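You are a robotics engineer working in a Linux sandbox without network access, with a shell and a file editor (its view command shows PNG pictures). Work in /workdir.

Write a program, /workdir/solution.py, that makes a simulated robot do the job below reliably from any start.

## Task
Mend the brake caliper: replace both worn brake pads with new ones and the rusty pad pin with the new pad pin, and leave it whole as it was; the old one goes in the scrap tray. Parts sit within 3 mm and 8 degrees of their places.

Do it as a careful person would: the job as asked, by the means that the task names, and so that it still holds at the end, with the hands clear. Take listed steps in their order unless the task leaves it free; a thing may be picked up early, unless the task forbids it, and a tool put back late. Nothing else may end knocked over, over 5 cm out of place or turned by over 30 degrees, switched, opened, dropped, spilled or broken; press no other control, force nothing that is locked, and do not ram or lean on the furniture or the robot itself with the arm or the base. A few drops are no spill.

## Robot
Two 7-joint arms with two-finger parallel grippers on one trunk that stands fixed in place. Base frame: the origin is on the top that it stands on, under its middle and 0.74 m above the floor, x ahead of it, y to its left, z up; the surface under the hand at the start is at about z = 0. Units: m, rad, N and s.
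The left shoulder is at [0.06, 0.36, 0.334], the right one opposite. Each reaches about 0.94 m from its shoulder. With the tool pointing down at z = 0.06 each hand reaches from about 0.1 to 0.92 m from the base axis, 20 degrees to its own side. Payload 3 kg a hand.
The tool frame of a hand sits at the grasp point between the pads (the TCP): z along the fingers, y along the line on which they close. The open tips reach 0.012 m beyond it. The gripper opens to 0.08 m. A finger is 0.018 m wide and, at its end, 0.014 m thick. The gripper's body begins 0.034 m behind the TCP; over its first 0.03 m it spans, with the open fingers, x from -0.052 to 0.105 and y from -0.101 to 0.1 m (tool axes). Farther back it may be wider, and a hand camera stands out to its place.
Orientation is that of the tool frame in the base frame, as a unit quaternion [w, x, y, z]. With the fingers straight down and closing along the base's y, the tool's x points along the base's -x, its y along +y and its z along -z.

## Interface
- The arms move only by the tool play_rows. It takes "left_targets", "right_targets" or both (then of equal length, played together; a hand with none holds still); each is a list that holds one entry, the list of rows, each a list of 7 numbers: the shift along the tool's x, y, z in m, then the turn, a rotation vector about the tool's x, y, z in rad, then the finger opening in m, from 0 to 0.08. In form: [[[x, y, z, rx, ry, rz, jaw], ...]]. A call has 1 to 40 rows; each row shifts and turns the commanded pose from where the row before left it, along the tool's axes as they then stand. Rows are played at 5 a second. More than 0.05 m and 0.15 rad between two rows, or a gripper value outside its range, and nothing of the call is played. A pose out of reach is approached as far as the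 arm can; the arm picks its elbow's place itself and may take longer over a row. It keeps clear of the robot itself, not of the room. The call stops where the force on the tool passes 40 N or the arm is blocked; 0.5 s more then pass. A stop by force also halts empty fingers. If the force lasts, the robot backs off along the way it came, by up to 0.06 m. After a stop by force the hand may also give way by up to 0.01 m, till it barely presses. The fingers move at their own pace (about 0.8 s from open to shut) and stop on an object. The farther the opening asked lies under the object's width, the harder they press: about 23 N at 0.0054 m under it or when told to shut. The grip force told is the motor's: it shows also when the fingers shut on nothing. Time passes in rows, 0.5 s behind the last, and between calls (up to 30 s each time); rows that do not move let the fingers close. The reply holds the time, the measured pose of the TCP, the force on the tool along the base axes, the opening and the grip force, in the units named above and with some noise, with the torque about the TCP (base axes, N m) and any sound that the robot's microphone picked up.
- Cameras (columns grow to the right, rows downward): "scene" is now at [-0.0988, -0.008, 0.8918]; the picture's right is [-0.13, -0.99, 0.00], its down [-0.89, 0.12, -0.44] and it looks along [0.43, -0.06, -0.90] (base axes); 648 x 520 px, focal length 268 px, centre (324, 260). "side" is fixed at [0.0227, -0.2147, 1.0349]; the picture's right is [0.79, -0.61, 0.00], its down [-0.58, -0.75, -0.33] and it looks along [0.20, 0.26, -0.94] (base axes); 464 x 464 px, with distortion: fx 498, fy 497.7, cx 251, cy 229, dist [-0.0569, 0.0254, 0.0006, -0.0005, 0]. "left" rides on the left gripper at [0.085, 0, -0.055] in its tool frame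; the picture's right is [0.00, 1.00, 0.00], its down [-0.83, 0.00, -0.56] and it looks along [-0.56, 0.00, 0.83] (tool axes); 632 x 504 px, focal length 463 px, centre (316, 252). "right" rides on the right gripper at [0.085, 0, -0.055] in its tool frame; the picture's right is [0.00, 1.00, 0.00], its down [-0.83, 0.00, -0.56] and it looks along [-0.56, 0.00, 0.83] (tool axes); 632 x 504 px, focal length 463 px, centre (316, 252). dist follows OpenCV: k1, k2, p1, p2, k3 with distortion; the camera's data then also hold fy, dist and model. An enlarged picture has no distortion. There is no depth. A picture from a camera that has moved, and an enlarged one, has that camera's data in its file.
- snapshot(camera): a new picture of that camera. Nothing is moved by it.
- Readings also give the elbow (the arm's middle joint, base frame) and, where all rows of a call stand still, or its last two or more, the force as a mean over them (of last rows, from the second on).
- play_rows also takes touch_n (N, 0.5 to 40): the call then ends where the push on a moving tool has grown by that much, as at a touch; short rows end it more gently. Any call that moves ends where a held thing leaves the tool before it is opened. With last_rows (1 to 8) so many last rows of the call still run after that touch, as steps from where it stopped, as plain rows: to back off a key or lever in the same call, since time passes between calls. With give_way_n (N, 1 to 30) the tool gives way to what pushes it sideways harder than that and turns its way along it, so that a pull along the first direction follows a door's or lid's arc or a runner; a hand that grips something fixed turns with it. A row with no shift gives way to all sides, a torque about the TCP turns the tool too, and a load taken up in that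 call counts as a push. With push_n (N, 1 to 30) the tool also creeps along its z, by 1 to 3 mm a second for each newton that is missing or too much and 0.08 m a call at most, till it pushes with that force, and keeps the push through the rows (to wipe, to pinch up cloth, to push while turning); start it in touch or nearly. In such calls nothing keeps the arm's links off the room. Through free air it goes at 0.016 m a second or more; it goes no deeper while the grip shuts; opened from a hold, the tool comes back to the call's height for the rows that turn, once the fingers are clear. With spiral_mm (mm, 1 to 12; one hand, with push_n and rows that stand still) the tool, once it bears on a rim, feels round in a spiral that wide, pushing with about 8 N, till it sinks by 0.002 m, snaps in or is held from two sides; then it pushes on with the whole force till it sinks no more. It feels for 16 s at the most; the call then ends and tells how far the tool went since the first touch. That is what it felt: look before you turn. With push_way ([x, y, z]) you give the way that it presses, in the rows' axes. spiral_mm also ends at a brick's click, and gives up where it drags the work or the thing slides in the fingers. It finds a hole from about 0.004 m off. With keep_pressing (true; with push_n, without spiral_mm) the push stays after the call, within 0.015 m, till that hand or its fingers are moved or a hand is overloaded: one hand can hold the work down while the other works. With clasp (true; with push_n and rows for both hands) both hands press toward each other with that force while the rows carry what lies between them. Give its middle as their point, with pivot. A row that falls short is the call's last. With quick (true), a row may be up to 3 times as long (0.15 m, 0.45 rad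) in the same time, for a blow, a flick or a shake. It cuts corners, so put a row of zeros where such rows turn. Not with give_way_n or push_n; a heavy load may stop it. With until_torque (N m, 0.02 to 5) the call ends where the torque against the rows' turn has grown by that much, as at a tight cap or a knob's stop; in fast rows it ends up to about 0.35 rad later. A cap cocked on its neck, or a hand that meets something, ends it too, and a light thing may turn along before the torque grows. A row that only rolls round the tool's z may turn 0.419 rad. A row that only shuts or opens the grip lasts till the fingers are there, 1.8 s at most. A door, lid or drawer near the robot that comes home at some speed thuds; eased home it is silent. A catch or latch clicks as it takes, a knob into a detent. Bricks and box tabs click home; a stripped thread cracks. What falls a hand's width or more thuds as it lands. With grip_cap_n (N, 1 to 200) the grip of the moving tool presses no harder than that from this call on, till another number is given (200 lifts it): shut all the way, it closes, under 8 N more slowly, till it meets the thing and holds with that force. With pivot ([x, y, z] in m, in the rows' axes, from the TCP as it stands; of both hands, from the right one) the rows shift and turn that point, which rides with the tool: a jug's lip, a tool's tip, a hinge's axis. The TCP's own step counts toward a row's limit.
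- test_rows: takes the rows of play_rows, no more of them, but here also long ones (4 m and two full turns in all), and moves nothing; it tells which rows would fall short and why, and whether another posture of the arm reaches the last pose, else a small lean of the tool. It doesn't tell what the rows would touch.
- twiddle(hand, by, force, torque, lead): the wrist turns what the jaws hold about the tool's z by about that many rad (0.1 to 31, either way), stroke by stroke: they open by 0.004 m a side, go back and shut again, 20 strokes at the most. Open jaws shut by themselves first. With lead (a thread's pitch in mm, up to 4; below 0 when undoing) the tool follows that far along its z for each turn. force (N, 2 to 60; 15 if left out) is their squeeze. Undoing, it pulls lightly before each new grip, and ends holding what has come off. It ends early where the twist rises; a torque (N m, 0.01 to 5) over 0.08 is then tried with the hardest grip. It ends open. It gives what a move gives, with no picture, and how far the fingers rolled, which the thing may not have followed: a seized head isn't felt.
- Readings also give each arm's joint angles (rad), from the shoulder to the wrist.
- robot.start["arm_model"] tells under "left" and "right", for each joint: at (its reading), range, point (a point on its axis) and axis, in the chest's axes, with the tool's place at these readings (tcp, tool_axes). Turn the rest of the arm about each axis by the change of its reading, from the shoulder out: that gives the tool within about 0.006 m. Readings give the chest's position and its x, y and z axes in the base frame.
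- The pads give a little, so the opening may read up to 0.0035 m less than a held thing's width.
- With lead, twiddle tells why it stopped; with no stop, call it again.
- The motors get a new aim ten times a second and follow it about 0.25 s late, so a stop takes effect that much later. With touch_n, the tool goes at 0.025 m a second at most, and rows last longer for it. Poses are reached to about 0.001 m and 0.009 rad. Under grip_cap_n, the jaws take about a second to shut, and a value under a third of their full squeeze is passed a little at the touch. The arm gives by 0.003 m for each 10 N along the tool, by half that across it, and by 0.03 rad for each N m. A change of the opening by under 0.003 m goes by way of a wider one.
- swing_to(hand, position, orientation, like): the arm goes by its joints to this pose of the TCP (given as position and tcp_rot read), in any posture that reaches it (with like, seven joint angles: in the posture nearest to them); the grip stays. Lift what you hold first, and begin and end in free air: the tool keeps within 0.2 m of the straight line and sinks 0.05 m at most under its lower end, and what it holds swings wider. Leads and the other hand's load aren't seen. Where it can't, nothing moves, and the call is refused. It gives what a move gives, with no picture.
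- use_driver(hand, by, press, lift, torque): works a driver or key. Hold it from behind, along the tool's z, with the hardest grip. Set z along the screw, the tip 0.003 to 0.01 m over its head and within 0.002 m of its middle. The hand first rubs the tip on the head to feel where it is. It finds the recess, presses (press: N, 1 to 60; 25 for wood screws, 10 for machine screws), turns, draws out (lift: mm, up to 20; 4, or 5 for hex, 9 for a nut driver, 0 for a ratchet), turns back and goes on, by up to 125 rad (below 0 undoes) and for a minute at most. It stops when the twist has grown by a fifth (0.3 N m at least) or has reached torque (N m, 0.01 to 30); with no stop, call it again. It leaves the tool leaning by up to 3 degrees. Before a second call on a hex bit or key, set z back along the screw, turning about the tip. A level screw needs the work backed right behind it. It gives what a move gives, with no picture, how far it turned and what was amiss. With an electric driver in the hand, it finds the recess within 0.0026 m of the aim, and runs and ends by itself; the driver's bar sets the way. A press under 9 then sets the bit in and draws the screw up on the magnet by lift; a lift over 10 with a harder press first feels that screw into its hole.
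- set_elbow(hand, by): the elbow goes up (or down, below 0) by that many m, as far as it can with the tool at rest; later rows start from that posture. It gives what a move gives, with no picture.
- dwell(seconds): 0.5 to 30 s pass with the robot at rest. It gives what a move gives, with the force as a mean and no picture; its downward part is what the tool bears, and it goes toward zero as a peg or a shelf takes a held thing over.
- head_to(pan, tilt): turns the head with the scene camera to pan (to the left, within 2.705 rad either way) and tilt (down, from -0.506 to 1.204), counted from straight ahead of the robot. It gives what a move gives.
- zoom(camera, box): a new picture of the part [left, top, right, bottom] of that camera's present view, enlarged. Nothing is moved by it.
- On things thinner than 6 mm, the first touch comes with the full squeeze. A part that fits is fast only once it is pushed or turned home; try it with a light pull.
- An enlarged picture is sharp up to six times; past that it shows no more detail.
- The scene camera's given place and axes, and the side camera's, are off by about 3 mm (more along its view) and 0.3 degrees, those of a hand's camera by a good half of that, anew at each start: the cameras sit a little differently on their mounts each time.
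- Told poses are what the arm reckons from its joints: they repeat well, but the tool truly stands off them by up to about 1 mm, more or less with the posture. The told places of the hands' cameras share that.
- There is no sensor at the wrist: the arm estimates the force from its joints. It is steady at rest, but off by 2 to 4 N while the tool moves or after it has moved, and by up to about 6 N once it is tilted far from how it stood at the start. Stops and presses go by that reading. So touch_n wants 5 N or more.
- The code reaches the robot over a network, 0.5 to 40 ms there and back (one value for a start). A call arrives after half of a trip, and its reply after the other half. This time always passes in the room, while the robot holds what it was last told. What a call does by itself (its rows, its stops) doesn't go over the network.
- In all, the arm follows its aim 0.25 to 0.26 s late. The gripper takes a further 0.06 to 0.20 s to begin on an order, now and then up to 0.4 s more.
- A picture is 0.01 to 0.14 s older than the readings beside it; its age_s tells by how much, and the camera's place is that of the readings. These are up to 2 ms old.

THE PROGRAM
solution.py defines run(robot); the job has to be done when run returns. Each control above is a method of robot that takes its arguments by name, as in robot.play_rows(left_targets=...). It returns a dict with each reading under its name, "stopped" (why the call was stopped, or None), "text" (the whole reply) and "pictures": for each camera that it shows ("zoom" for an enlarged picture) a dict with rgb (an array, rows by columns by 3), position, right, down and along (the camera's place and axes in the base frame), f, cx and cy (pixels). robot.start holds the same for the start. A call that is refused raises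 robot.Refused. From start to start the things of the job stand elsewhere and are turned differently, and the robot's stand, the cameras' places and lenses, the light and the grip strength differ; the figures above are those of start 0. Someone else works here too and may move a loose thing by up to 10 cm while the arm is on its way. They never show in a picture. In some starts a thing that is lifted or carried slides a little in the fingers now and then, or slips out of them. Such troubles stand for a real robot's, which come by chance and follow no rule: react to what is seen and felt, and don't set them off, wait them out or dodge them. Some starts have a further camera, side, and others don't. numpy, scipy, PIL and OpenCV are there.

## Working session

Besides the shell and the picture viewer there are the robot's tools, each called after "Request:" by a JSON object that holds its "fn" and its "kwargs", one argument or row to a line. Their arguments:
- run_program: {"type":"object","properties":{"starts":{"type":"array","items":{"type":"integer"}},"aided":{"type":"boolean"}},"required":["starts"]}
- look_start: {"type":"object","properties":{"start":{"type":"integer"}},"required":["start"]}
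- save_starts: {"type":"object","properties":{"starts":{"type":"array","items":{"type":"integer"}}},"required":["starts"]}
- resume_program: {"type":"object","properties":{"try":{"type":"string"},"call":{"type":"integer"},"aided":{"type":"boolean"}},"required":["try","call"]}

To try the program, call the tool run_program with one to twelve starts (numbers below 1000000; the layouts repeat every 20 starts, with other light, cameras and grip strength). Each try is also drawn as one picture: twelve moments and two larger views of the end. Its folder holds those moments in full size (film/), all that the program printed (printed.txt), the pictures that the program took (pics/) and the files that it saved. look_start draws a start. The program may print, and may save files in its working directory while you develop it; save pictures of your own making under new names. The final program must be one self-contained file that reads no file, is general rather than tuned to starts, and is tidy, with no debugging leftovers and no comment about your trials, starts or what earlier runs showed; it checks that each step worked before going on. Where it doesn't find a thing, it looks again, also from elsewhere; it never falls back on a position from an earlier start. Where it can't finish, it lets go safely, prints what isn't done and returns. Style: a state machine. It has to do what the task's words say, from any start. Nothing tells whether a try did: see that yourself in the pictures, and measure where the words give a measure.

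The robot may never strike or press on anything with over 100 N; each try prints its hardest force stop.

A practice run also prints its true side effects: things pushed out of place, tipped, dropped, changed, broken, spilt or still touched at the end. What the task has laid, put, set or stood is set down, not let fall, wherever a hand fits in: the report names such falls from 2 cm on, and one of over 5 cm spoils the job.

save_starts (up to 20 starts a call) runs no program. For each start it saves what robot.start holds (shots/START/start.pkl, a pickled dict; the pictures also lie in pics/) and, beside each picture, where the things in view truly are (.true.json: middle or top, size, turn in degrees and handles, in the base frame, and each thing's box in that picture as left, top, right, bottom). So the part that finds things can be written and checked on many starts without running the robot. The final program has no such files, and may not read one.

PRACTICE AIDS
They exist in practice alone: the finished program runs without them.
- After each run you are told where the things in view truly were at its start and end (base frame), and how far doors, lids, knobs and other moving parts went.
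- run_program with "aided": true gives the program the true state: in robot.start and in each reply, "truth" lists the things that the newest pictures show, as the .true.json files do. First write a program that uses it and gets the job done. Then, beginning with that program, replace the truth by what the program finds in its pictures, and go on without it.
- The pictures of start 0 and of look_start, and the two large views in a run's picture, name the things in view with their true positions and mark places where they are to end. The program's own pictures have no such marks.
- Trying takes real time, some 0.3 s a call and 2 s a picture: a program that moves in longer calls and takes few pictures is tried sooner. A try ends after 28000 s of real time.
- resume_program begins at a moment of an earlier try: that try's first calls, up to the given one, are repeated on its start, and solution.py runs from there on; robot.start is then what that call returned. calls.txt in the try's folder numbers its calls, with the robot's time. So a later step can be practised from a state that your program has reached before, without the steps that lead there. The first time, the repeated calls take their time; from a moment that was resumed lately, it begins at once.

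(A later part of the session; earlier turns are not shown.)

View /workdir/runs/053_start106/film.png

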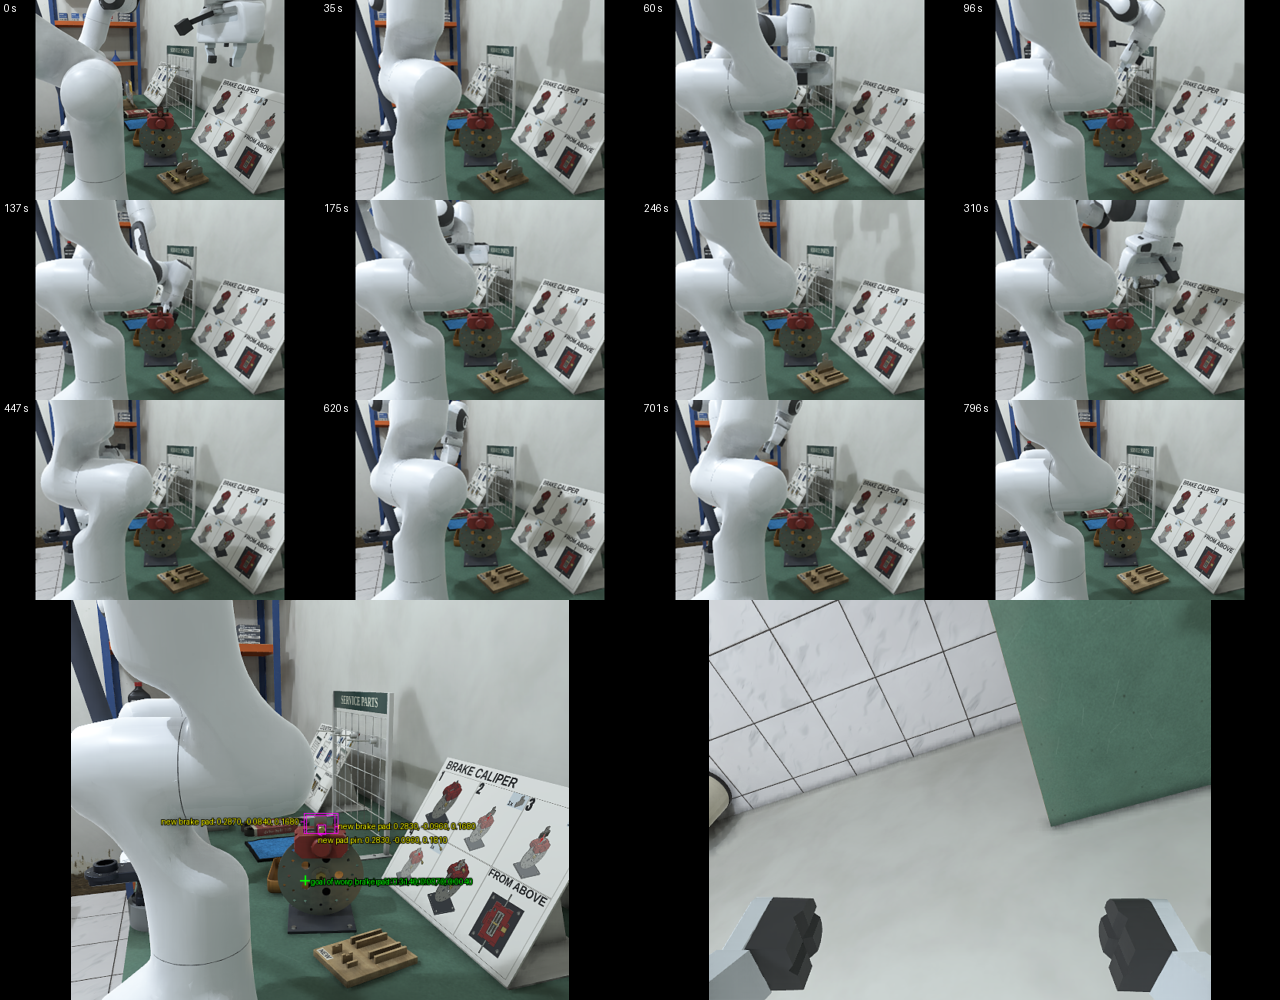

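```bash
cd /workdir && cat src/30_vision.py src/40_arm.py
```

```text
# --------------------------------------------------------------------------------------- seeing

FEWEST_POINTS = 20      # of an outline in view, to judge it by


class Picture:
    """A picture of a hand camera, with that camera's pose and the things that ride in front of it."""

    def __init__(self, shot, pose, foreground=(), white=1.0):
        self.rgb, self.focal, self.pose, self.foreground, self.white = shot["rgb"], shot["f"], pose, foreground, white
        self.centre = np.array([shot["cx"], shot["cy"]]) - 0.5
        self.size = np.array(self.rgb.shape[1::-1])
        self.tones = cv2.GaussianBlur(16 * np.sqrt(self.rgb.astype(np.float32) + 8), (0, 0), 0.8)

    def pixels(self, points):
        seen = place(inv(self.pose), points)
        return seen[:, :2] / np.maximum(seen[:, 2:], 1.0) * self.focal + self.centre

    def shows(self, points, hiders=()):
        """Which points lie in the picture, with none of the hiders in front of them."""
        pixels = self.pixels(points)
        shown = ((pixels > 4) & (pixels < self.size - 5)).all(1)
        for hider in (*self.foreground, *hiders):
            shown[shown] = ~hider.covers(points[shown], self.pose[:3, 3])
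        return shown

    def scale(self, model, pose):
        """Pixels to the mm, at the distance of a shape in that pose."""
        return self.focal / norm(place(pose, [model.middle])[0] - self.pose[:3, 3])

    def trace(self, model, pose, hiders=()):
        """What shows of a shape's outline: its points, their pixels and directions, and its share of the whole."""
        points, directions = model.outline((inv(pose) @ self.pose)[:3, 3], model.radius / 30)
        shown = self.shows(place(pose, points), hiders)
        pixels, ahead = (self.pixels(place(pose, each[shown])) for each in (points, points + 0.1 * directions))
        return points[shown], pixels, unit(ahead - pixels), shown.sum() / max(len(shown), 1)

    def colours(self, points):
        """The mean colours around points that the picture shows, without the camera's colour cast."""
        return np.array([(self.rgb[row - 2:row + 3, column - 2:column + 3].mean((0, 1)) + 1) / self.white
                         for column, row in self.pixels(points).round().astype(int)])

    def edges_across(self, pixels, along, reach):
        """The clearest edges within reach across lines: their offsets in pixels and their weights."""
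        across = along[:, ::-1] * (1, -1)
        steps = np.arange(-reach - 2, reach + 3)

        def strip(aside):
            grid = pixels[:, None] + across[:, None] * steps[:, None] + along[:, None] * aside
            return cv2.remap(self.tones, grid.astype(np.float32), None, cv2.INTER_LINEAR,
                             borderMode=cv2.BORDER_REPLICATE)

        strips = [strip(aside) for aside in (-3, -1, 1, 3)]
        mean = sum(strips) / 4
        contrast = norm(mean[:, 2:] - mean[:, :-2], axis=2) / 2
        askew = norm(strips[3] + strips[2] - strips[1] - strips[0], axis=2)[:, 2:-2] / 8
        before, here, after = contrast[:, :-2], contrast[:, 1:-1], contrast[:, 2:]
        strength = np.where((here >= before) & (here > after), here - 1.5 * askew, 0)
        offsets = steps[2:-2] + np.clip(0.5 * (before - after) / np.minimum(before - 2 * here + after, -1e-6), -1, 1)
        best = np.argsort(-strength, axis=1)[:, :6]
        strength = np.maximum(np.take_along_axis(strength, best, 1) - 0.7, 0)
        return np.take_along_axis(offsets, best, 1), strength / (strength + 2)


def edge_evidence(model, pose, picture, doubt, hiders):
    """For points on the model's outline: how they move across it with a nudge of the pose,
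    and the offsets (mm) and weights of the picture's edges near them. Also the share that is in view."""
    points, pixels, along, in_view = picture.trace(model, pose, hiders)
    if len(points) < FEWEST_POINTS:
        return None, 0.0
    scale = picture.scale(model, pose)
    moved = np.stack([picture.pixels(place(pose @ nudge(six), points)) - pixels for six in 0.01 * np.eye(6)], 1)
    slopes = (moved * (along[:, None, ::-1] * (1, -1))).sum(-1) / (0.01 * scale)
    reach = np.percentile(norm(slopes * doubt, axis=1), 90) * 1.2 + 1
    offsets, weights = picture.edges_across(pixels, along, max(4, int(reach * scale)))
    return (slopes, offsets / scale, weights, np.full(len(points), max(0.25, 0.8 / scale))), in_view


def best_nudge(evidence, starts, stiffness, drift):
    """Pulls the outline onto the edges from each start; gives the best nudge and how well it fits."""
    slopes, offsets, weights, grain = evidence
    products = (slopes[:, :, None] * slopes[:, None, :]).reshape(-1, 36)
    nudges = starts
    for blur in (6, 4, 3, 2, 1.5, 1, 1, 1):
        misses = (offsets - (nudges @ slopes.T)[..., None]).astype(np.float32)
        votes = weights / np.square(1 + np.square(misses / (1.5 * blur * grain[:, None]).astype(np.float32)))
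        chosen = votes.argmax(-1)[..., None]
        votes, misses = (np.take_along_axis(values, chosen, -1)[..., 0] for values in (votes, misses))
        scores = votes.mean(1)
        pulls = votes * 2000 / len(slopes)
        matrices = (pulls @ products).reshape(-1, 6, 6) + np.diag(stiffness)
        forces = (pulls * misses) @ slopes - (nudges + drift) * stiffness
        nudges = nudges + np.linalg.solve(matrices, forces[..., None])[..., 0]
        nudges = nudges[np.argsort(-scores)[:max(4, 2 * len(nudges) // 3)]]
    return nudges[0], scores.max()


@dataclass
class Sighting:
    pose: np.ndarray
    match: float = 0.0          # how well the outline in view lies on edges
    in_view: float = 0.0        # the share of the outline that is in view
    extent: int = 0             # the number of its points in view

    @property
    def merit(self):
        """Of two sightings in the same picture, the one that explains more edges is the better."""
        return (self.weight - 0.25) * self.extent

    @property
    def weight(self):
        return self.match * 1.15 * self.in_view / (self.in_view + 0.15)


def best_first(sightings):
    return sorted(sightings, key=lambda sighting: -sighting.merit)


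def fit(model, pose, picture, doubt, hiders=()):
    """Lays the model over the picture, near a pose that may be off by the doubt (a nudge)."""
    doubt = np.array(doubt, float)
    chance = np.random.default_rng(0)
    drift = np.zeros(6)
    for share, count in ((1.0, 80), (0.25, 12), (0.05, 1)):
        evidence, in_view = edge_evidence(model, pose, picture, doubt * share, hiders)
        if not evidence:
            return Sighting(pose)
        starts = chance.uniform(-1, 1, (count, 6)) * doubt * share
        starts[0] = 0
        step, match = best_nudge(evidence, starts, 4 / doubt ** 2, drift)
        pose, drift = pose @ nudge(step), drift + step
    return Sighting(pose, match, in_view, len(evidence[0]))


def own_match(model, pose, picture, known):
    """How well a fitted outline lies on edges that no known thing explains, in the worse of its two directions."""
    (_, pixels, along, _), scale = picture.trace(model, pose, known), picture.scale(model, pose)
    if len(pixels) < FEWEST_POINTS:
        return 0.0
    offsets, weights = picture.edges_across(pixels, along, 4)
    votes = (weights * (np.abs(offsets) < max(1.2, 0.4 * scale))).max(1)
    own = np.ones(len(pixels), bool)
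    for thing in known:
        _, theirs, runs, _ = picture.trace(thing.model, thing.pose)
        apart = (pixels[:, None] - theirs) / scale
        near = (norm(apart, axis=2) < 4) & (np.abs((apart * runs[:, ::-1] * (1, -1)).sum(2)) < 1.8)
        own &= ~(near & (np.abs(along @ runs.T) > 0.97)).any(1)
    shares = np.square(along @ np.linalg.eigh(along.T @ along)[1])
    return min(votes[own] @ shares[own] / (shares[own].sum(0) + 0.1 * shares.sum(0) + 1))


class EdgeMap:
    """The edges of a picture, laid on a level square of the room and sorted by their direction."""
    DIRECTIONS = 12

    def __init__(self, picture, middle, radius, cell, known=()):
        self.eye, self.middle, self.radius, self.cell = picture.pose[:3, 3], np.array(middle, float), radius, cell
        self.count = int(2 * radius / cell)
        axis = np.arange(self.count) * cell - radius
        spots = np.stack(np.meshgrid(axis, axis, [0.0]), -1).reshape(-1, 3) + self.middle
        pixels = picture.pixels(spots).reshape(self.count, self.count, 2).astype(np.float32)
        blur = 0.5 * cell * picture.focal / norm(self.eye - self.middle)
        tones = cv2.remap(cv2.GaussianBlur(picture.tones, (0, 0), blur), pixels, None, cv2.INTER_LINEAR,
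                          borderMode=cv2.BORDER_REPLICATE)
        dx, dy = cv2.Sobel(tones, -1, 1, 0), cv2.Sobel(tones, -1, 0, 1)
        edges = cv2.Canny(dx.astype(np.int16), dy.astype(np.int16), 14, 28, L2gradient=True) > 0
        edges &= ~self.covered(known)
        edges[edges] = piecemeal(picture.shows, spots[edges.ravel()])
        angles = 0.5 * np.arctan2((2 * dx * dy).sum(-1), (dx * dx - dy * dy).sum(-1)) + np.pi / 2
        layers = []
        for angle in np.arange(self.DIRECTIONS) * np.pi / self.DIRECTIONS:
            alike = edges & (np.abs(np.sin(angles - angle)) < 0.3)
            layers.append(np.exp(-np.square(np.minimum(
                cv2.distanceTransform((~alike).astype(np.uint8), cv2.DIST_L2, 3), 20) / 2)))
        clutter = cv2.GaussianBlur(np.mean(layers, axis=0), (0, 0), 5)
        self.layers = np.array(layers) - 0.7 * clutter

    def covered(self, things):
        """The cells in and next to those bodies of the things that rise over the map."""
        mask = np.zeros((self.count, self.count), np.uint8)
        for thing in things:
            for body in thing.model.bodies:
                corners = place(thing.pose, body.rings.reshape(-1, 3)) - self.eye
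                if self.middle[2] < self.eye[2] + corners[:, 2].max() < self.eye[2] - 50:
                    spots = corners * (self.middle[2] - self.eye[2]) / corners[:, 2:] + self.eye - self.middle
                    cells = np.round((spots[:, :2] + self.radius) / self.cell).astype(np.int32)
                    cv2.fillConvexPoly(mask, cv2.convexHull(cells), 1)
        return cv2.dilate(mask, np.ones((5, 5))) > 0

    def scores(self, model, pose, offsets):
        """How well the outline lies on edges, with the pose shifted by each pair of offsets in y and x."""
        points, directions = model.outline(place(inv(pose), [self.eye])[0], model.radius / 6)
        points, directions = place(pose, points) - self.eye, directions @ pose[:3, :3].T
        runs = directions[:, :2] - points[:, :2] * directions[:, 2:] / points[:, 2:]
        layer = np.round(np.arctan2(runs[:, 1], runs[:, 0]) * self.DIRECTIONS / np.pi).astype(int) % self.DIRECTIONS
        stretch = (self.middle[2] - self.eye[2]) / points[:, 2, None, None]
        spots = (points[:, :2, None] + offsets) * stretch + (self.eye - self.middle)[:2, None]
        cells = np.clip(np.round((spots + self.radius) / self.cell).astype(int), 0, self.count - 1)
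        rows = (layer[:, None] * self.count + cells[:, 1]) * self.count
        return self.layers.take(rows[:, :, None] + cells[:, 0, None, :]).sum(0) / (len(points) + 8)

    def likely_poses(self, model, attitudes, count):
        """The poses that fit best anywhere on the map, of attitudes that stand at the origin."""
        offsets = np.arange(model.radius / 2 - self.radius, self.radius - model.radius / 2, 2 * self.cell)
        found = []
        for attitude in attitudes:
            pose = shift(*(self.middle - place(attitude, [model.middle])[0])[:2]) @ attitude
            scores = self.scores(model, pose, offsets)
            rows, columns = np.nonzero((scores == cv2.dilate(scores, np.ones((7, 7)))) & (scores > 0.15))
            found += [(scores[r, c], offsets[c], offsets[r], pose) for r, c in zip(rows, columns)]
        found.sort(key=lambda entry: -entry[0])
        return distinct((shift(x, y) @ pose for _, x, y, pose in found), 6 * self.cell, count)




# --------------------------------------------------------------------------------------- moving

class Trouble(Exception):
    """A step did not go as planned."""


class Slipped(Trouble):
    """The part has left the fingers."""


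class Blocked(Trouble):
    """The arm or the part has run into something."""


class OutOfReach(Trouble):
    """A move ended at the limit of the arm."""


class NoRoom(Trouble):
    """No arm has the room or the reach for a step."""


TRAVEL_HEIGHT = 300.0
FAST, STEADY, GENTLE, SLOW, CREEPING = 45.0, 20.0, 5.0, 2.5, 1.0    # mm in a row
ROW_TURN = 8.0
ROWS_IN_A_CALL = 40
MOST_LAG = 8.0          # of the tool behind its goal at the end of a move
FULL_GRIP = 200.0       # N
READY_ANGLES = np.array([0.0, -0.3, 0.0, 1.45, 0.0, 1.99, 0.0])
PARKED_ANGLES = np.array([-1.92, 0.25, 0.0, 0.55, 0.0, 2.34, 0.0])
NO_STEP = (0.0, 0.0, 0.0)
LEFT_SHOULDER = np.array([60.0, 360.0, 334.0])


def off_feet(points):
    """For each set of points: how far it is from the axes under the shoulders, which the robot keeps well clear of."""
    return norm(np.maximum(np.abs(points) - LEFT_SHOULDER, (-np.inf, -np.inf, 0)), axis=-1).min(-1)


def backed(tool, length=np.inf, sidestep=NO_STEP):
    """The tool pose, taken back by a length: first along the sidestep, then up to the travel height."""
    aside = min(length, norm(sidestep))
    tool = shift(*unit(sidestep) * aside) @ tool
    return shift(z=np.clip(TRAVEL_HEIGHT - tool[2, 3], 0, length - aside)) @ tool


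class Linkage:
    """The joints and links of an arm, to foresee how it will stand."""

    def __init__(self, model, chest, outward):
        self.zero, self.limits, self.outward = np.array(model["at"]), np.transpose(model["range"]), outward
        self.points, self.axes = 1000 * np.add(model["point"], chest), unit(np.array(model["axis"]))
        self.tool = shift(*1000 * np.add(model["tcp"], chest))
        self.tool[:3, :3] = np.transpose(model["tool_axes"])
        self.twists = np.zeros((7, 4, 4))
        self.twists[:, :3, :3] = np.cross(np.eye(3), self.axes[:, None])
        self.twists[:, :3, 3] = np.cross(self.points, self.axes)

    def stance(self, angles):
        """At these joint angles: the pose of the tool, and the points and axes of the joints."""
        change = (angles - self.zero)[:, None, None]
        joints = np.eye(4) + np.sin(change) * self.twists + (1 - np.cos(change)) * self.twists @ self.twists
        links = np.array(list(itertools.accumulate(joints, np.matmul)))
        axes = (links[:, :3, :3] @ self.axes[..., None])[..., 0]
        return links[-1] @ self.tool, place(links, self.points[:, None])[:, 0], axes

    def step(self, angles, goal):
        """The nearest joint angles that bring the tool to a goal close by; None if there are none."""
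        free = np.ones(7)
        for _ in range(6):
            tool, points, axes = self.stance(angles)
            miss = np.append(goal[:3, 3] - tool[:3, 3], 300 * cv2.Rodrigues(goal[:3, :3] @ tool[:3, :3].T)[0])
            if norm(miss) < 2:
                return angles
            slopes = np.hstack([np.cross(axes, tool[:3, 3] - points), 300 * axes]).T * free
            wanted = angles + slopes.T @ np.linalg.solve(slopes @ slopes.T + 100 * np.eye(6), miss)
            angles = np.clip(wanted, *self.limits)
            free *= angles == wanted
        return None

    def follow(self, angles, poses):
        """The joint angles, step by step, on the way through the poses; None if one is out of reach."""
        history = []
        for station in waypoints(poses[0], poses[1:], 60, 20):
            angles = self.step(angles, station)
            if angles is None:
                return None
            history.append(angles)
        return np.array(history)

    def bones(self, angles):
        """The middles of balls, as thick as the arm, that cover it from the upper arm to the hand."""
        tool, points, axes = self.stance(angles)
        elbow, wrist = points[3], points[4]
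        back = unit(axes[4] * (axes[4] @ (elbow - wrist)))
        inward = unit(np.cross(tool[:3, 2], tool[:3, 3] - wrist)) * self.outward
        forearm = ((0, 0), (0, 80), (60, 65), (120, 60), (180, 45), (230, 0), (300, 0))
        return [points[2], elbow + 60 * axes[3], elbow - 60 * axes[3],
                *(wrist + a * back + b * inward for a, b in forearm), *place(tool, HAND_BONES)]


class Arm:
    """One arm, its hand and its camera."""
    UPPER_ARM, FOREARM, WRIST_OFFSET, HAND_LENGTH = 327.0, 393.0, 88.0, 210.0

    def __init__(self, robot, side):
        self.robot, self.side, self.readings = robot, side, robot.start
        self.outward = 1 if side == "left" else -1
        self.shoulder = LEFT_SHOULDER * (1, self.outward, 1)
        self.linkage = Linkage(robot.start["arm_model"][side], robot.start["chest position"], self.outward)
        self.ready = self.linkage.stance(READY_ANGLES)[0]
        self.neighbour = Thing("the other arm", PARKED_ARM, shift(*self.shoulder[:2] * (1, -1))
                               @ turn(z=np.degrees(PARKED_ANGLES[0]) * self.outward))
        self.parked = False
        self.mount, self.white = CAMERA_MOUNT, 1.0
        self.aim = self.tool        # rows are counted from the pose that was last asked for
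        self.exit = None            # where it has to pass before it may rise
        self.opening = min(self.gap, 80.0)
        self.load = None            # the part in the fingers, with its pose in the tool frame

    @property
    def tool(self):
        pose = shift(*np.multiply(self.readings[self.side + "_position"], 1000))
        pose[:3, :3] = Rotation.from_quat(np.roll(self.readings[self.side + "_tcp_rot"], -1)).as_matrix()
        return pose

    @property
    def gap(self):
        return 1000 * self.readings[self.side + "_finger_gap"]

    @property
    def angles(self):
        return np.array(self.readings[self.side + "_joint angles"])

    def posture(self, tool):
        """For a tool pose, with the elbow up: the way from shoulder to wrist, and the last joint's angle."""
        along = tool[:3, 2]
        elbow = self.shoulder
        for _ in range(3):
            toward = elbow - tool[:3, 3]
            aside = unit(toward - (toward @ along) * along)
            wrist = tool[:3, 3] - self.HAND_LENGTH * along + self.WRIST_OFFSET * aside
            span, line = norm(wrist - self.shoulder), unit(wrist - self.shoulder)
            ahead = (span ** 2 + self.UPPER_ARM ** 2 - self.FOREARM ** 2) / (2 * span)
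            rise = np.sqrt(max(self.UPPER_ARM ** 2 - ahead ** 2, 0))
            elbow = self.shoulder + ahead * line + rise * unit(UP - line[2] * line)
        roll = np.degrees(np.arctan2(aside @ tool[:3, 1], aside @ tool[:3, 0])) + 45 * self.outward
        return wrist - self.shoulder, wrapped(roll)

    def route(self, start, goal, height):
        """Poses that lead up to at least that height, round the shoulder and on to the goal."""
        first, last = (np.log(complex(*(pose[:2, 3] - self.shoulder[:2]))) for pose in (start, goal))
        spin = np.degrees((last - first).imag) + self.posture(goal)[1] - self.posture(start)[1]
        poses = []
        for share, level in zip(np.linspace(0, 1, 7), np.linspace(start[2, 3], goal[2, 3], 7)):
            spot = np.exp(first + (last - first) * share)
            poses.append(turn(z=spin * share) @ blend(start, turn(z=-spin) @ goal, share))
            ceiling = np.interp(abs(spot), (580, 760), (560, TRAVEL_HEIGHT))
            poses[-1][:3, 3] = *self.shoulder[:2] + (spot.real, spot.imag), max(level, min(height, ceiling))
        return poses + [goal]

    def rows(self, stations):
        return [[*((inv(a) @ b)[:3, 3] / 1000).tolist(), *np.radians(rotation_between(a, b)).tolist(),
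                 self.opening / 1000] for a, b in zip(stations, stations[1:] or stations)]

    def reaches(self, poses):
        for coarseness in (1, 1.5, 2, 3, 8):
            rows = self.rows(waypoints(self.aim, poses, 50 * coarseness, 20 * coarseness))
            if len(rows) <= ROWS_IN_A_CALL:
                break
        try:
            reply = self.robot.test_rows(**{self.side + "_targets": [rows]})
        except self.robot.Refused:
            return False
        return "fall short" not in reply["text"]

    def play(self, stations, **options):
        """Plays the rows from station to station. Tells why they were stopped, if they were."""
        rows = self.rows(stations)
        for first in range(0, len(rows), ROWS_IN_A_CALL):
            self.readings = self.robot.play_rows(
                **{self.side + "_targets": [rows[first:first + ROWS_IN_A_CALL]]}, **options)
            stopped, self.aim = self.readings["stopped"] or "", self.tool
            if self.load and (self.gap < 1 or "left the tool" in stopped):
                self.load = None
                raise Slipped("it slipped out of the fingers")
            if stopped:
                return stopped
            goal = stations[:first + ROWS_IN_A_CALL + 1][-1]
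            if "out of reach" in self.readings["text"] or distance(self.tool, goal) > MOST_LAG:
                raise OutOfReach(f"the {self.side} arm fell short of its goal")
        self.aim = stations[-1]
        return ""

    def move(self, *poses, pace=STEADY, **options):
        """Goes through the poses, and back if it is blocked. Tells whether a touch that was asked for ended it."""
        stations = waypoints(self.aim, poses, pace, ROW_TURN)
        stopped = self.play(stations, **options)
        reached = np.argmin([distance(station, self.aim) + norm(rotation_between(station, self.aim))
                             for station in stations])
        if "left the tool" in stopped:
            return self.move(*stations[reached:], pace=pace, **options)
        if stopped and "as much as was asked" not in stopped:
            self.play(waypoints(self.aim, stations[:reached][::-1], pace, ROW_TURN))
            raise Blocked(f"the {self.side} arm was stopped: {stopped}")
        return bool(stopped)

    def feel(self, *poses, pace=SLOW, force=12.0):
        """Goes slowly, and only until something is touched. Tells whether that happened."""
        return self.move(*poses, pace=pace, touch_n=force)

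    def ease_down(self, pose):
        """Feels its way down to a pose, slowest at the end. Tells whether something was touched."""
        return self.feel(shift(z=4) @ pose) or self.feel(pose, pace=CREEPING)

    def withdraw(self):
        """Rises to the travel height; where the arm comes to a limit, by small steps aside."""
        if self.exit is not None and self.exit[2, 3] > self.aim[2, 3] + 1:
            self.move(self.exit, pace=GENTLE)
        self.exit = None
        for _ in range(6):
            try:
                if self.aim[2, 3] < TRAVEL_HEIGHT - 5:
                    self.move(backed(self.aim))
                return
            except OutOfReach:
                span, _ = self.posture(self.aim)
                self.feel(shift(*unit(span * (1, 1, 0)) * np.copysign(15, 450 - norm(span))) @ self.aim)
        raise Trouble(f"the {self.side} hand cannot rise")

    def swing(self, angles):
        """Goes up to the ready pose, and from there by the joints to these angles."""
        if not self.parked:
            self.withdraw()
            with contextlib.suppress(OutOfReach):
                self.move(*self.route(self.aim, self.ready, 480), pace=FAST)
        pose = self.linkage.stance(angles)[0]
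        self.readings = self.robot.swing_to(
            hand=self.side, like=angles.tolist(), position=(pose[:3, 3] / 1000).tolist(),
            orientation=np.roll(Rotation.from_matrix(pose[:3, :3]).as_quat(), 1).tolist())
        self.aim, self.parked = self.tool, angles is PARKED_ANGLES

    def park(self):
        if not self.parked:
            self.swing(PARKED_ANGLES)

    def outsets(self):
        """Where a move may begin, as tool pose, joint angles and cost: here or, if empty, in the ready posture."""
        here, ready = (self.aim, self.angles, 0.0), (self.ready, READY_ANGLES, 1.0)
        return [ready] if self.parked else [here] if self.load else [here, ready]

    def open(self, opening):
        self.opening, self.load = opening, None
        self.move(grip_cap_n=FULL_GRIP)

    def squeeze(self, force=FULL_GRIP):
        self.opening = 0.0
        self.move(grip_cap_n=force)

    def settle(self):
        """Comes to rest in free air, and counts further rows from where the tool then is."""
        self.move()
        self.aim = self.tool

    def picture(self, middle=None, radius=None, past_load=True):
        """A picture of the whole view, or an enlarged one of a ball in it."""
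        pose = self.tool @ self.mount
        foreground = [Thing("the fingers", fingers(self.gap), self.tool)]
        if self.load and past_load:
            foreground.append(Thing(self.load.name, self.load.model, self.tool @ self.load.pose))
        lens = self.robot.start["pictures"][self.side]
        size = np.array(lens["rgb"].shape[1::-1])
        if middle is not None:
            seen = place(inv(pose), [middle])[0]
            scale = lens["f"] / max(seen[2], 1.0)
            half = size * max(radius * scale / size.min(), 0.1)
            if half[0] < size[0] / 2:
                centre = np.clip(seen[:2] * scale + (lens["cx"], lens["cy"]), half, size - half)
                box = np.round([*centre - half, *centre + half]).tolist()
                shot = self.robot.zoom(camera=self.side, box=box)["pictures"]["zoom"]
                return Picture(shot, pose, foreground, self.white)
        return Picture(self.robot.snapshot(camera=self.side)["pictures"][self.side], pose, foreground, self.white)

    def calibrate(self):
        """Finds from the sight of the fingers where the camera sits on the hand, and how it shows white."""
        for opening in (60.0, 75.0, 40.0):
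            self.open(opening)
            self.settle()
            picture = self.picture()
            picture.foreground = ()
            sighting = fit(fingers(self.gap), self.tool, picture, (7, 5, 7, 0.1, 0.1, 0.1))
            if sighting.match > 0.35:
                self.mount = inv(sighting.pose) @ self.tool @ self.mount
                shells = [(FINGER_HALF_WIDTH, s * (self.gap / 2 + 12.3), z) for s in SIDES for z in (-2, 2, 5)]
                self.white = self.white * np.median(picture.colours(place(sighting.pose, shells)), axis=0)
                return
        raise Trouble(f"the {self.side} camera does not show its fingers")
```

```bash
cd /workdir && cat src/50_bench.py
```

```text
# ------------------------------------------------------------------------------------ the bench

LEAST_MATCH = {CALIPER: 0.3, HOLDER: 0.38, TRAY: 0.42, LEAFLET: 0.5, RACK: 0.42, PAD: 0.33, PIN: 0.33}
SURE_MATCH = {PAD: 0.42, PIN: 0.43}     # for a part that might be anywhere
LEAST_OWN_MATCH = 0.27
RUST_HUE = 0.8                          # green over red is less than this on rust, more on new metal
HEADINGS = {LEAFLET: range(-140, -39, 5), RACK: range(-40, 41, 5)}      # these two face the robot
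STANDING_DOUBT = (5, 5, 2, 0.15, 0.15, 3)
SEATED_DOUBT = (3, 3, 2, 3, 5, 3)
LOOSE_DOUBT = (8, 8, 8, 10, 10, 10)
GUESS_DOUBT = (3, 3, 3, 12, 12, 12)
HELD_DOUBTS = {PAD: ((2, 1, 2, 1, 5, 2), (5, 1.5, 5, 3, 14, 4), (10, 3, 10, 6, 28, 8)),
               PIN: ((2, 1, 2, 0.1, 0.3, 1), (5, 1, 4, 0.1, 10, 3), (10, 2, 8, 0.1, 25, 5))}


def attitudes(model, flat):
    """The ways in which a fallen part may be turned: lying flat, or else leaning on something."""
    if model is PIN:
        leans = [turn(y=angle) for angle in ((-PIN_SLOPE,) if flat else (-55, -30, 30, 55))]
    else:
        tilts = [(0, 0)] if flat else [*circle(30, 6), *circle(60, 8), *circle(85, 4)]
        leans = [turn(*tilt) @ turn(y=90 * side) for tilt in tilts for side in SIDES]
    return [turn(z=yaw) @ lean for lean in leans for yaw in range(0, 360, 6 if flat else 12)]


def levelled(model, pose, pivot):
    """The pose, turned about a point into the nearest one in which a part lies flat."""
    axis = pose[:3, 0]
    aim = UP * axis[2] if model is PAD else unit(axis * (1, 1, 0)) + UP * np.radians(PIN_SLOPE)
    return about(pivot, turn(*tipped(axis, aim))) @ pose


class Bench:
    """The things of the job, and where they were last seen."""

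    def __init__(self):
        self.caliper = caliper = Thing("the caliper", CALIPER)
        self.holder = holder = Thing("the holder of the new parts", HOLDER)
        self.tray = Thing("the scrap tray", TRAY)
        self.obstacles = [Thing("the leaflet", LEAFLET), Thing("the wire rack", RACK)]
        self.fixtures = [caliper, holder, self.tray]
        self.parts = [      # in the order of the work
            Part("the rusty pin", PIN, None, caliper, PIN_SEAT),
            Part("the first worn pad", PAD, None, caliper, PAD_SEATS[0]),
            Part("the second worn pad", PAD, None, caliper, PAD_SEATS[1]),
            Part("the first new pad", PAD, None, holder, PAD_SLOTS[1], PAD_SEATS),
            Part("the second new pad", PAD, None, holder, PAD_SLOTS[0], PAD_SEATS),
            Part("the new pin", PIN, None, holder, PIN_CRADLE, (PIN_SEAT,))]
        self.trunk = Thing("the robot", TRUNK, np.eye(4))
        self.things = [self.trunk, *self.obstacles, *self.fixtures, *self.parts]

    def others(self, *apart):
        return [thing for thing in self.things if thing.pose is not None and thing not in apart]

    def bearer(self, part):
        """The fixture in or over which the part is."""
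        for fixture in self.fixtures:
            if part.pose is not None and fixture.pose is not None:
                middle = place(inv(fixture.pose), [part.middle])
                if within(middle[:, :2], fixture.model.corners[:, :2], 0)[0]:
                    return fixture
        return None

    def riders(self, thing):
        return [part for part in self.parts if self.bearer(part) is thing]

    def depth_in_bore(self, pin_pose):
        """How far the tip of a pin is inside the caliper's bore; zero for a pin elsewhere."""
        head, tip = place(inv(self.caliper.pose @ PIN_SEAT) @ pin_pose, [(0, 0, 0), (-PIN_LENGTH, 0, 0)])
        return max(2 - tip[0], 0) if norm(tip[1:]) < 5 and head[0] > max(-4, tip[0] + 40) else 0.0

    def sits_in(self, part, seat):
        offset = inv(self.caliper.pose @ seat) @ part.pose
        play = (1.5, 4, 6) if part.model is PIN else (4, 4, 4.5)
        return offset[0, 0] > 0.98 and (np.abs(offset[:3, 3]) < play).all()

    def hangs_on_pin(self, part):
        pinned = any(other.model is PIN and self.sits_in(other, PIN_SEAT) for other in self.others(part))
        return pinned and part.model is PAD and distance(part.pose, self.caliper.pose) < 15

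    def free_seats(self, pad):
        return [seat for seat in pad.seats
                if not any(other.model is PAD and self.sits_in(other, seat) for other in self.others(pad))]

    def is_done(self, part):
        if part.pose is None:
            return False
        if part.seats:
            return any(self.sits_in(part, seat) for seat in part.seats) or self.hangs_on_pin(part)
        return self.bearer(part) is self.tray and part.middle[2] < TRAY_RIM - 2

    def note(self, thing, pose):
        """Takes a new pose for the thing; what rides on it goes along."""
        if thing not in self.parts:
            pose = shift(*pose[:3, 3]) @ turn(z=heading(pose))
        if thing.pose is not None:
            if thing in (self.caliper, self.tray) and norm(rotation_between(thing.pose, pose)) > 90:
                pose = pose @ turn(z=180)
            for part in self.riders(thing):
                part.pose = pose @ inv(thing.pose) @ part.pose
        thing.pose = rolled_upright(pose) if thing.model is PIN else pose

    def sighting(self, thing, pose, picture, doubt):
        return fit(thing.model, pose, picture, doubt, self.others(thing))

    def confirm(self, thing, picture, doubt):
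        """Looks for the thing near its noted pose, and notes it anew if it is there."""
        sighting = self.sighting(thing, thing.pose, picture, doubt)
        if sighting.weight < LEAST_MATCH[thing.model] or sighting.in_view < 0.3:
            return False
        self.note(thing, self.at_rest(thing, sighting.pose, picture) if thing in self.parts else sighting.pose)
        return True

    def hunt_fixture(self, thing, arm, spot, radius):
        """Looks for a standing thing within a radius of a spot, and notes it if it is there."""
        model, sought = thing.model, RACK_FOOT if thing.model is RACK else thing.model
        standing = model.resting(np.eye(4), 0)
        middle = np.array([*spot[:2], place(standing, [sought.middle])[0, 2]])
        cell = sought.radius / 45
        picture = arm.picture(middle, radius + model.radius)
        ways = [standing @ turn(z=angle) for angle in HEADINGS.get(model, range(0, 360, 5))]
        guesses = EdgeMap(picture, middle, radius + model.radius, cell).likely_poses(sought, ways, max(8, radius // 14))
        hiders = self.others(thing, *self.riders(thing))
        best = max((fit(model, guess, picture, (3 * cell, 3 * cell, 1, 0.3, 0.3, 4), hiders) for guess in guesses),
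                   key=lambda sighting: sighting.merit, default=None)
        if best is None:
            return False
        if picture.focal < 2 * norm(picture.pose[:3, 3] - middle):
            picture = arm.picture(place(best.pose, [model.middle])[0], 1.2 * model.radius)
            best = fit(model, best.pose, picture, STANDING_DOUBT, hiders)
        if best.weight < LEAST_MATCH[model] or best.in_view < 0.5:
            return False
        self.note(thing, best.pose)
        return True

    def nests(self, part):
        """The poses in which the caliper or the holder would hold the part."""
        if part.model is PIN:
            return [self.holder.pose @ PIN_CRADLE, *(self.caliper.pose @ PIN_SEAT @ shift(x) for x in range(0, 45, 4))]
        return [fixture.pose @ berth @ way for way in (np.eye(4), shift(-5) @ turn(z=180))
                for fixture, berths in ((self.caliper, PAD_SEATS), (self.holder, PAD_SLOTS)) for berth in berths]

    def is_nested(self, part, pose):
        return any(distance(pose, nest) < 7 and pose[:3, 0] @ nest[:3, 0] > 0.97 for nest in self.nests(part))

    def settled(self, part, pose, picture, play):
        """The pose, slid a little along the line of sight until the part rests on something; None if it cannot."""
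        way = unit(picture.pose[:3, 3] - place(pose, [part.model.middle])[0])
        poses = np.array([shift(*way * length) @ pose for length in sorted(np.arange(-play, play, 0.5), key=abs)])
        gaps = self.clearance(part, poses)
        possible = (np.abs(gaps) < 2.5) & (self.room(place(poses, part.model.cores), 3, part) > 0)
        misfits = np.where(possible, np.abs(gaps) + 0.05 * np.arange(len(poses)), np.inf)
        return poses[misfits.argmin()] if possible.any() else None

    def at_rest(self, part, pose, picture):
        """The pose in which a part was seen, with the distance and the tilt of a loose one set right."""
        if self.is_nested(part, pose):
            return pose
        flat = levelled(part.model, pose, place(pose, [part.model.middle])[0])
        guesses = [flat, pose] if norm(rotation_between(pose, flat)) < 8 else [pose]
        resting = (self.settled(part, guess, picture, 5) for guess in guesses)
        return next((each for each in resting if each is not None), pose)

    def could_be(self, part, sighting, picture, least, play):
        """Whether a sighting is of no other part, has edges of its own, and is in a pose in which it can lie."""
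        model, pose = part.model, sighting.pose
        twins = [other.pose for other in self.others(part) if other.model is model]
        here, *others = (picture.pixels(place(each, model.cores[:2])) for each in (pose, *twins))
        return (sighting.in_view > 0.3
                and all(norm(here - there, axis=1).max() > 7 * picture.scale(model, pose) for there in others)
                and own_match(model, pose, picture, self.others(part)) > least
                and self.settled(part, pose, picture, play) is not None)

    def colour_fits(self, part, pose, picture):
        """Whether the tab or head is rusty just if the part is scrap. Its top is judged: the rest mirrors the bench."""
        body = part.model.bodies[0]
        top = body.planes[np.argmax(body.planes[:, :3] @ (pose[2, :3] + unit((inv(pose) @ picture.pose)[:3, 3])))]
        corners = body.rings[np.abs(body.rings @ top[:3] + top[3]) < 0.01]
        marks = place(pose, (corners + 2 * corners.mean(0)) / 3)
        hues = [green / red for red, green, _ in picture.colours(marks[picture.shows(marks, self.others(part))])]
        return not hues or (np.median(hues) > RUST_HUE) == bool(part.seats)

    def examine(self, part, arm, pose):
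        """The sighting of a part near a pose, in an enlarged picture; None if it is not there."""
        picture = arm.picture(place(pose, [part.model.middle])[0], part.model.radius + 12)
        poses = [pose] if part.model is PIN else [pose, pose @ turn(z=180)]
        sightings = [self.sighting(part, each, picture, doubt)
                     for each in poses for doubt in (GUESS_DOUBT, LOOSE_DOUBT)]
        for sighting in best_first(sightings):
            needed = LEAST_MATCH if self.is_nested(part, sighting.pose) else SURE_MATCH
            if (sighting.weight > needed[part.model] and self.colour_fits(part, sighting.pose, picture)
                    and self.could_be(part, sighting, picture, LEAST_OWN_MATCH, 8)):
                sighting.pose = self.at_rest(part, sighting.pose, picture)
                return sighting
        return None

    def suspects(self, part, picture, middle, radius, known, flat):
        """Poses in a region of a picture that are worth a closer look."""
        model = part.model
        nests = [nest for nest in self.nests(part) if flat and not known and norm(nest[:3, 3] - middle) < radius]
        lying = [model.resting(attitude, middle[2]) for attitude in attitudes(model, flat)]
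        wedged = [shift(z=15) @ nest @ about(model.middle, turn(x=angle))
                  for nest in nests[:2] for angle in range(0, 360, 6) if model is PAD]
        edges = EdgeMap(picture, middle + 6 * UP, radius, 0.9, known)
        guesses = nests + edges.likely_poses(model, lying, 14) + edges.likely_poses(model, wedged, 10)
        sightings = best_first(self.sighting(part, guess, picture, GUESS_DOUBT) for guess in guesses)
        likely = (each.pose for each in sightings if self.could_be(part, each, picture, LEAST_OWN_MATCH / 2, 20))
        return distinct(likely, 4, radius // 30)

    def hunt_part(self, part, arm, spot):
        """Sightings of a part on the table around a spot, on the holder or on the caliper, the best first."""
        found = []
        regions = ((spot + 8 * UP, 230, self.others()), (self.holder.middle, 110, ()),
                   (self.caliper.pose[:3, 3], 90, ()))
        for flat, (middle, radius, known) in itertools.product((True, False), regions):
            poses = self.suspects(part, arm.picture(middle, radius), middle, radius, known, flat)
            found += filter(None, (self.examine(part, arm, pose) for pose in poses))
            if any(each.weight > SURE_MATCH[part.model] + 0.12 for each in found):
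                break
        return best_first(found)

    def obscurity(self, model, pose, eye):
        """How badly a part in that pose would show from the eye: hidden, far off or, if a pad, edge on."""
        corners, sight = place(pose, model.corners), place(pose, [model.middle])[0] - eye
        hidden = np.any([thing.covers(corners, eye) for thing in self.others()], axis=0).mean()
        edge_on = max(1 - 3 * abs(unit(sight) @ pose[:3, 0]), 0) if model is PAD else 0
        return hidden + norm(sight) / 500 + edge_on

    def room(self, points, limit, *apart):
        """For each set of points: its least gap to the table and the things, up to the limit."""
        def gaps(share):
            return np.min([share[:, 2], *(thing.gaps(share, limit) for thing in self.others(*apart))], axis=0)

        points = np.asarray(points)
        return piecemeal(gaps, points.reshape(-1, 3)).reshape(points.shape[:-1]).min(-1)

    def clearance(self, part, poses):
        """The part's gap to what is nearest, in each pose. The robot's feet do not count: it may slide under them."""
        return self.room(place(np.asarray(poses), part.model.skin), 3, part, self.trunk)

    def bare_spots(self, overview):
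        """Spots on the table where the overview shows nothing but the mat, and where no thing has come since."""
        grid = np.array([(x, y, 0.0) for x in range(180, 451, 30) for y in range(-330, 331, 30)])

        def tints(points):
            colours = overview.colours(points)
            return colours / colours.sum(-1, keepdims=True)

        mat = np.median(tints(grid[overview.shows(grid)]), axis=0)
        patch = np.array([(x, y, 0.0) for radius in (12, 28, 44) for x, y in circle(radius, 16)])
        return [spot for spot in grid
                if overview.shows(spot + patch).all() and norm(tints(spot + patch) - mat, axis=1).max() < 0.04
                and self.room(spot + 1.3 * patch + 8 * UP, 8) > 7]
```

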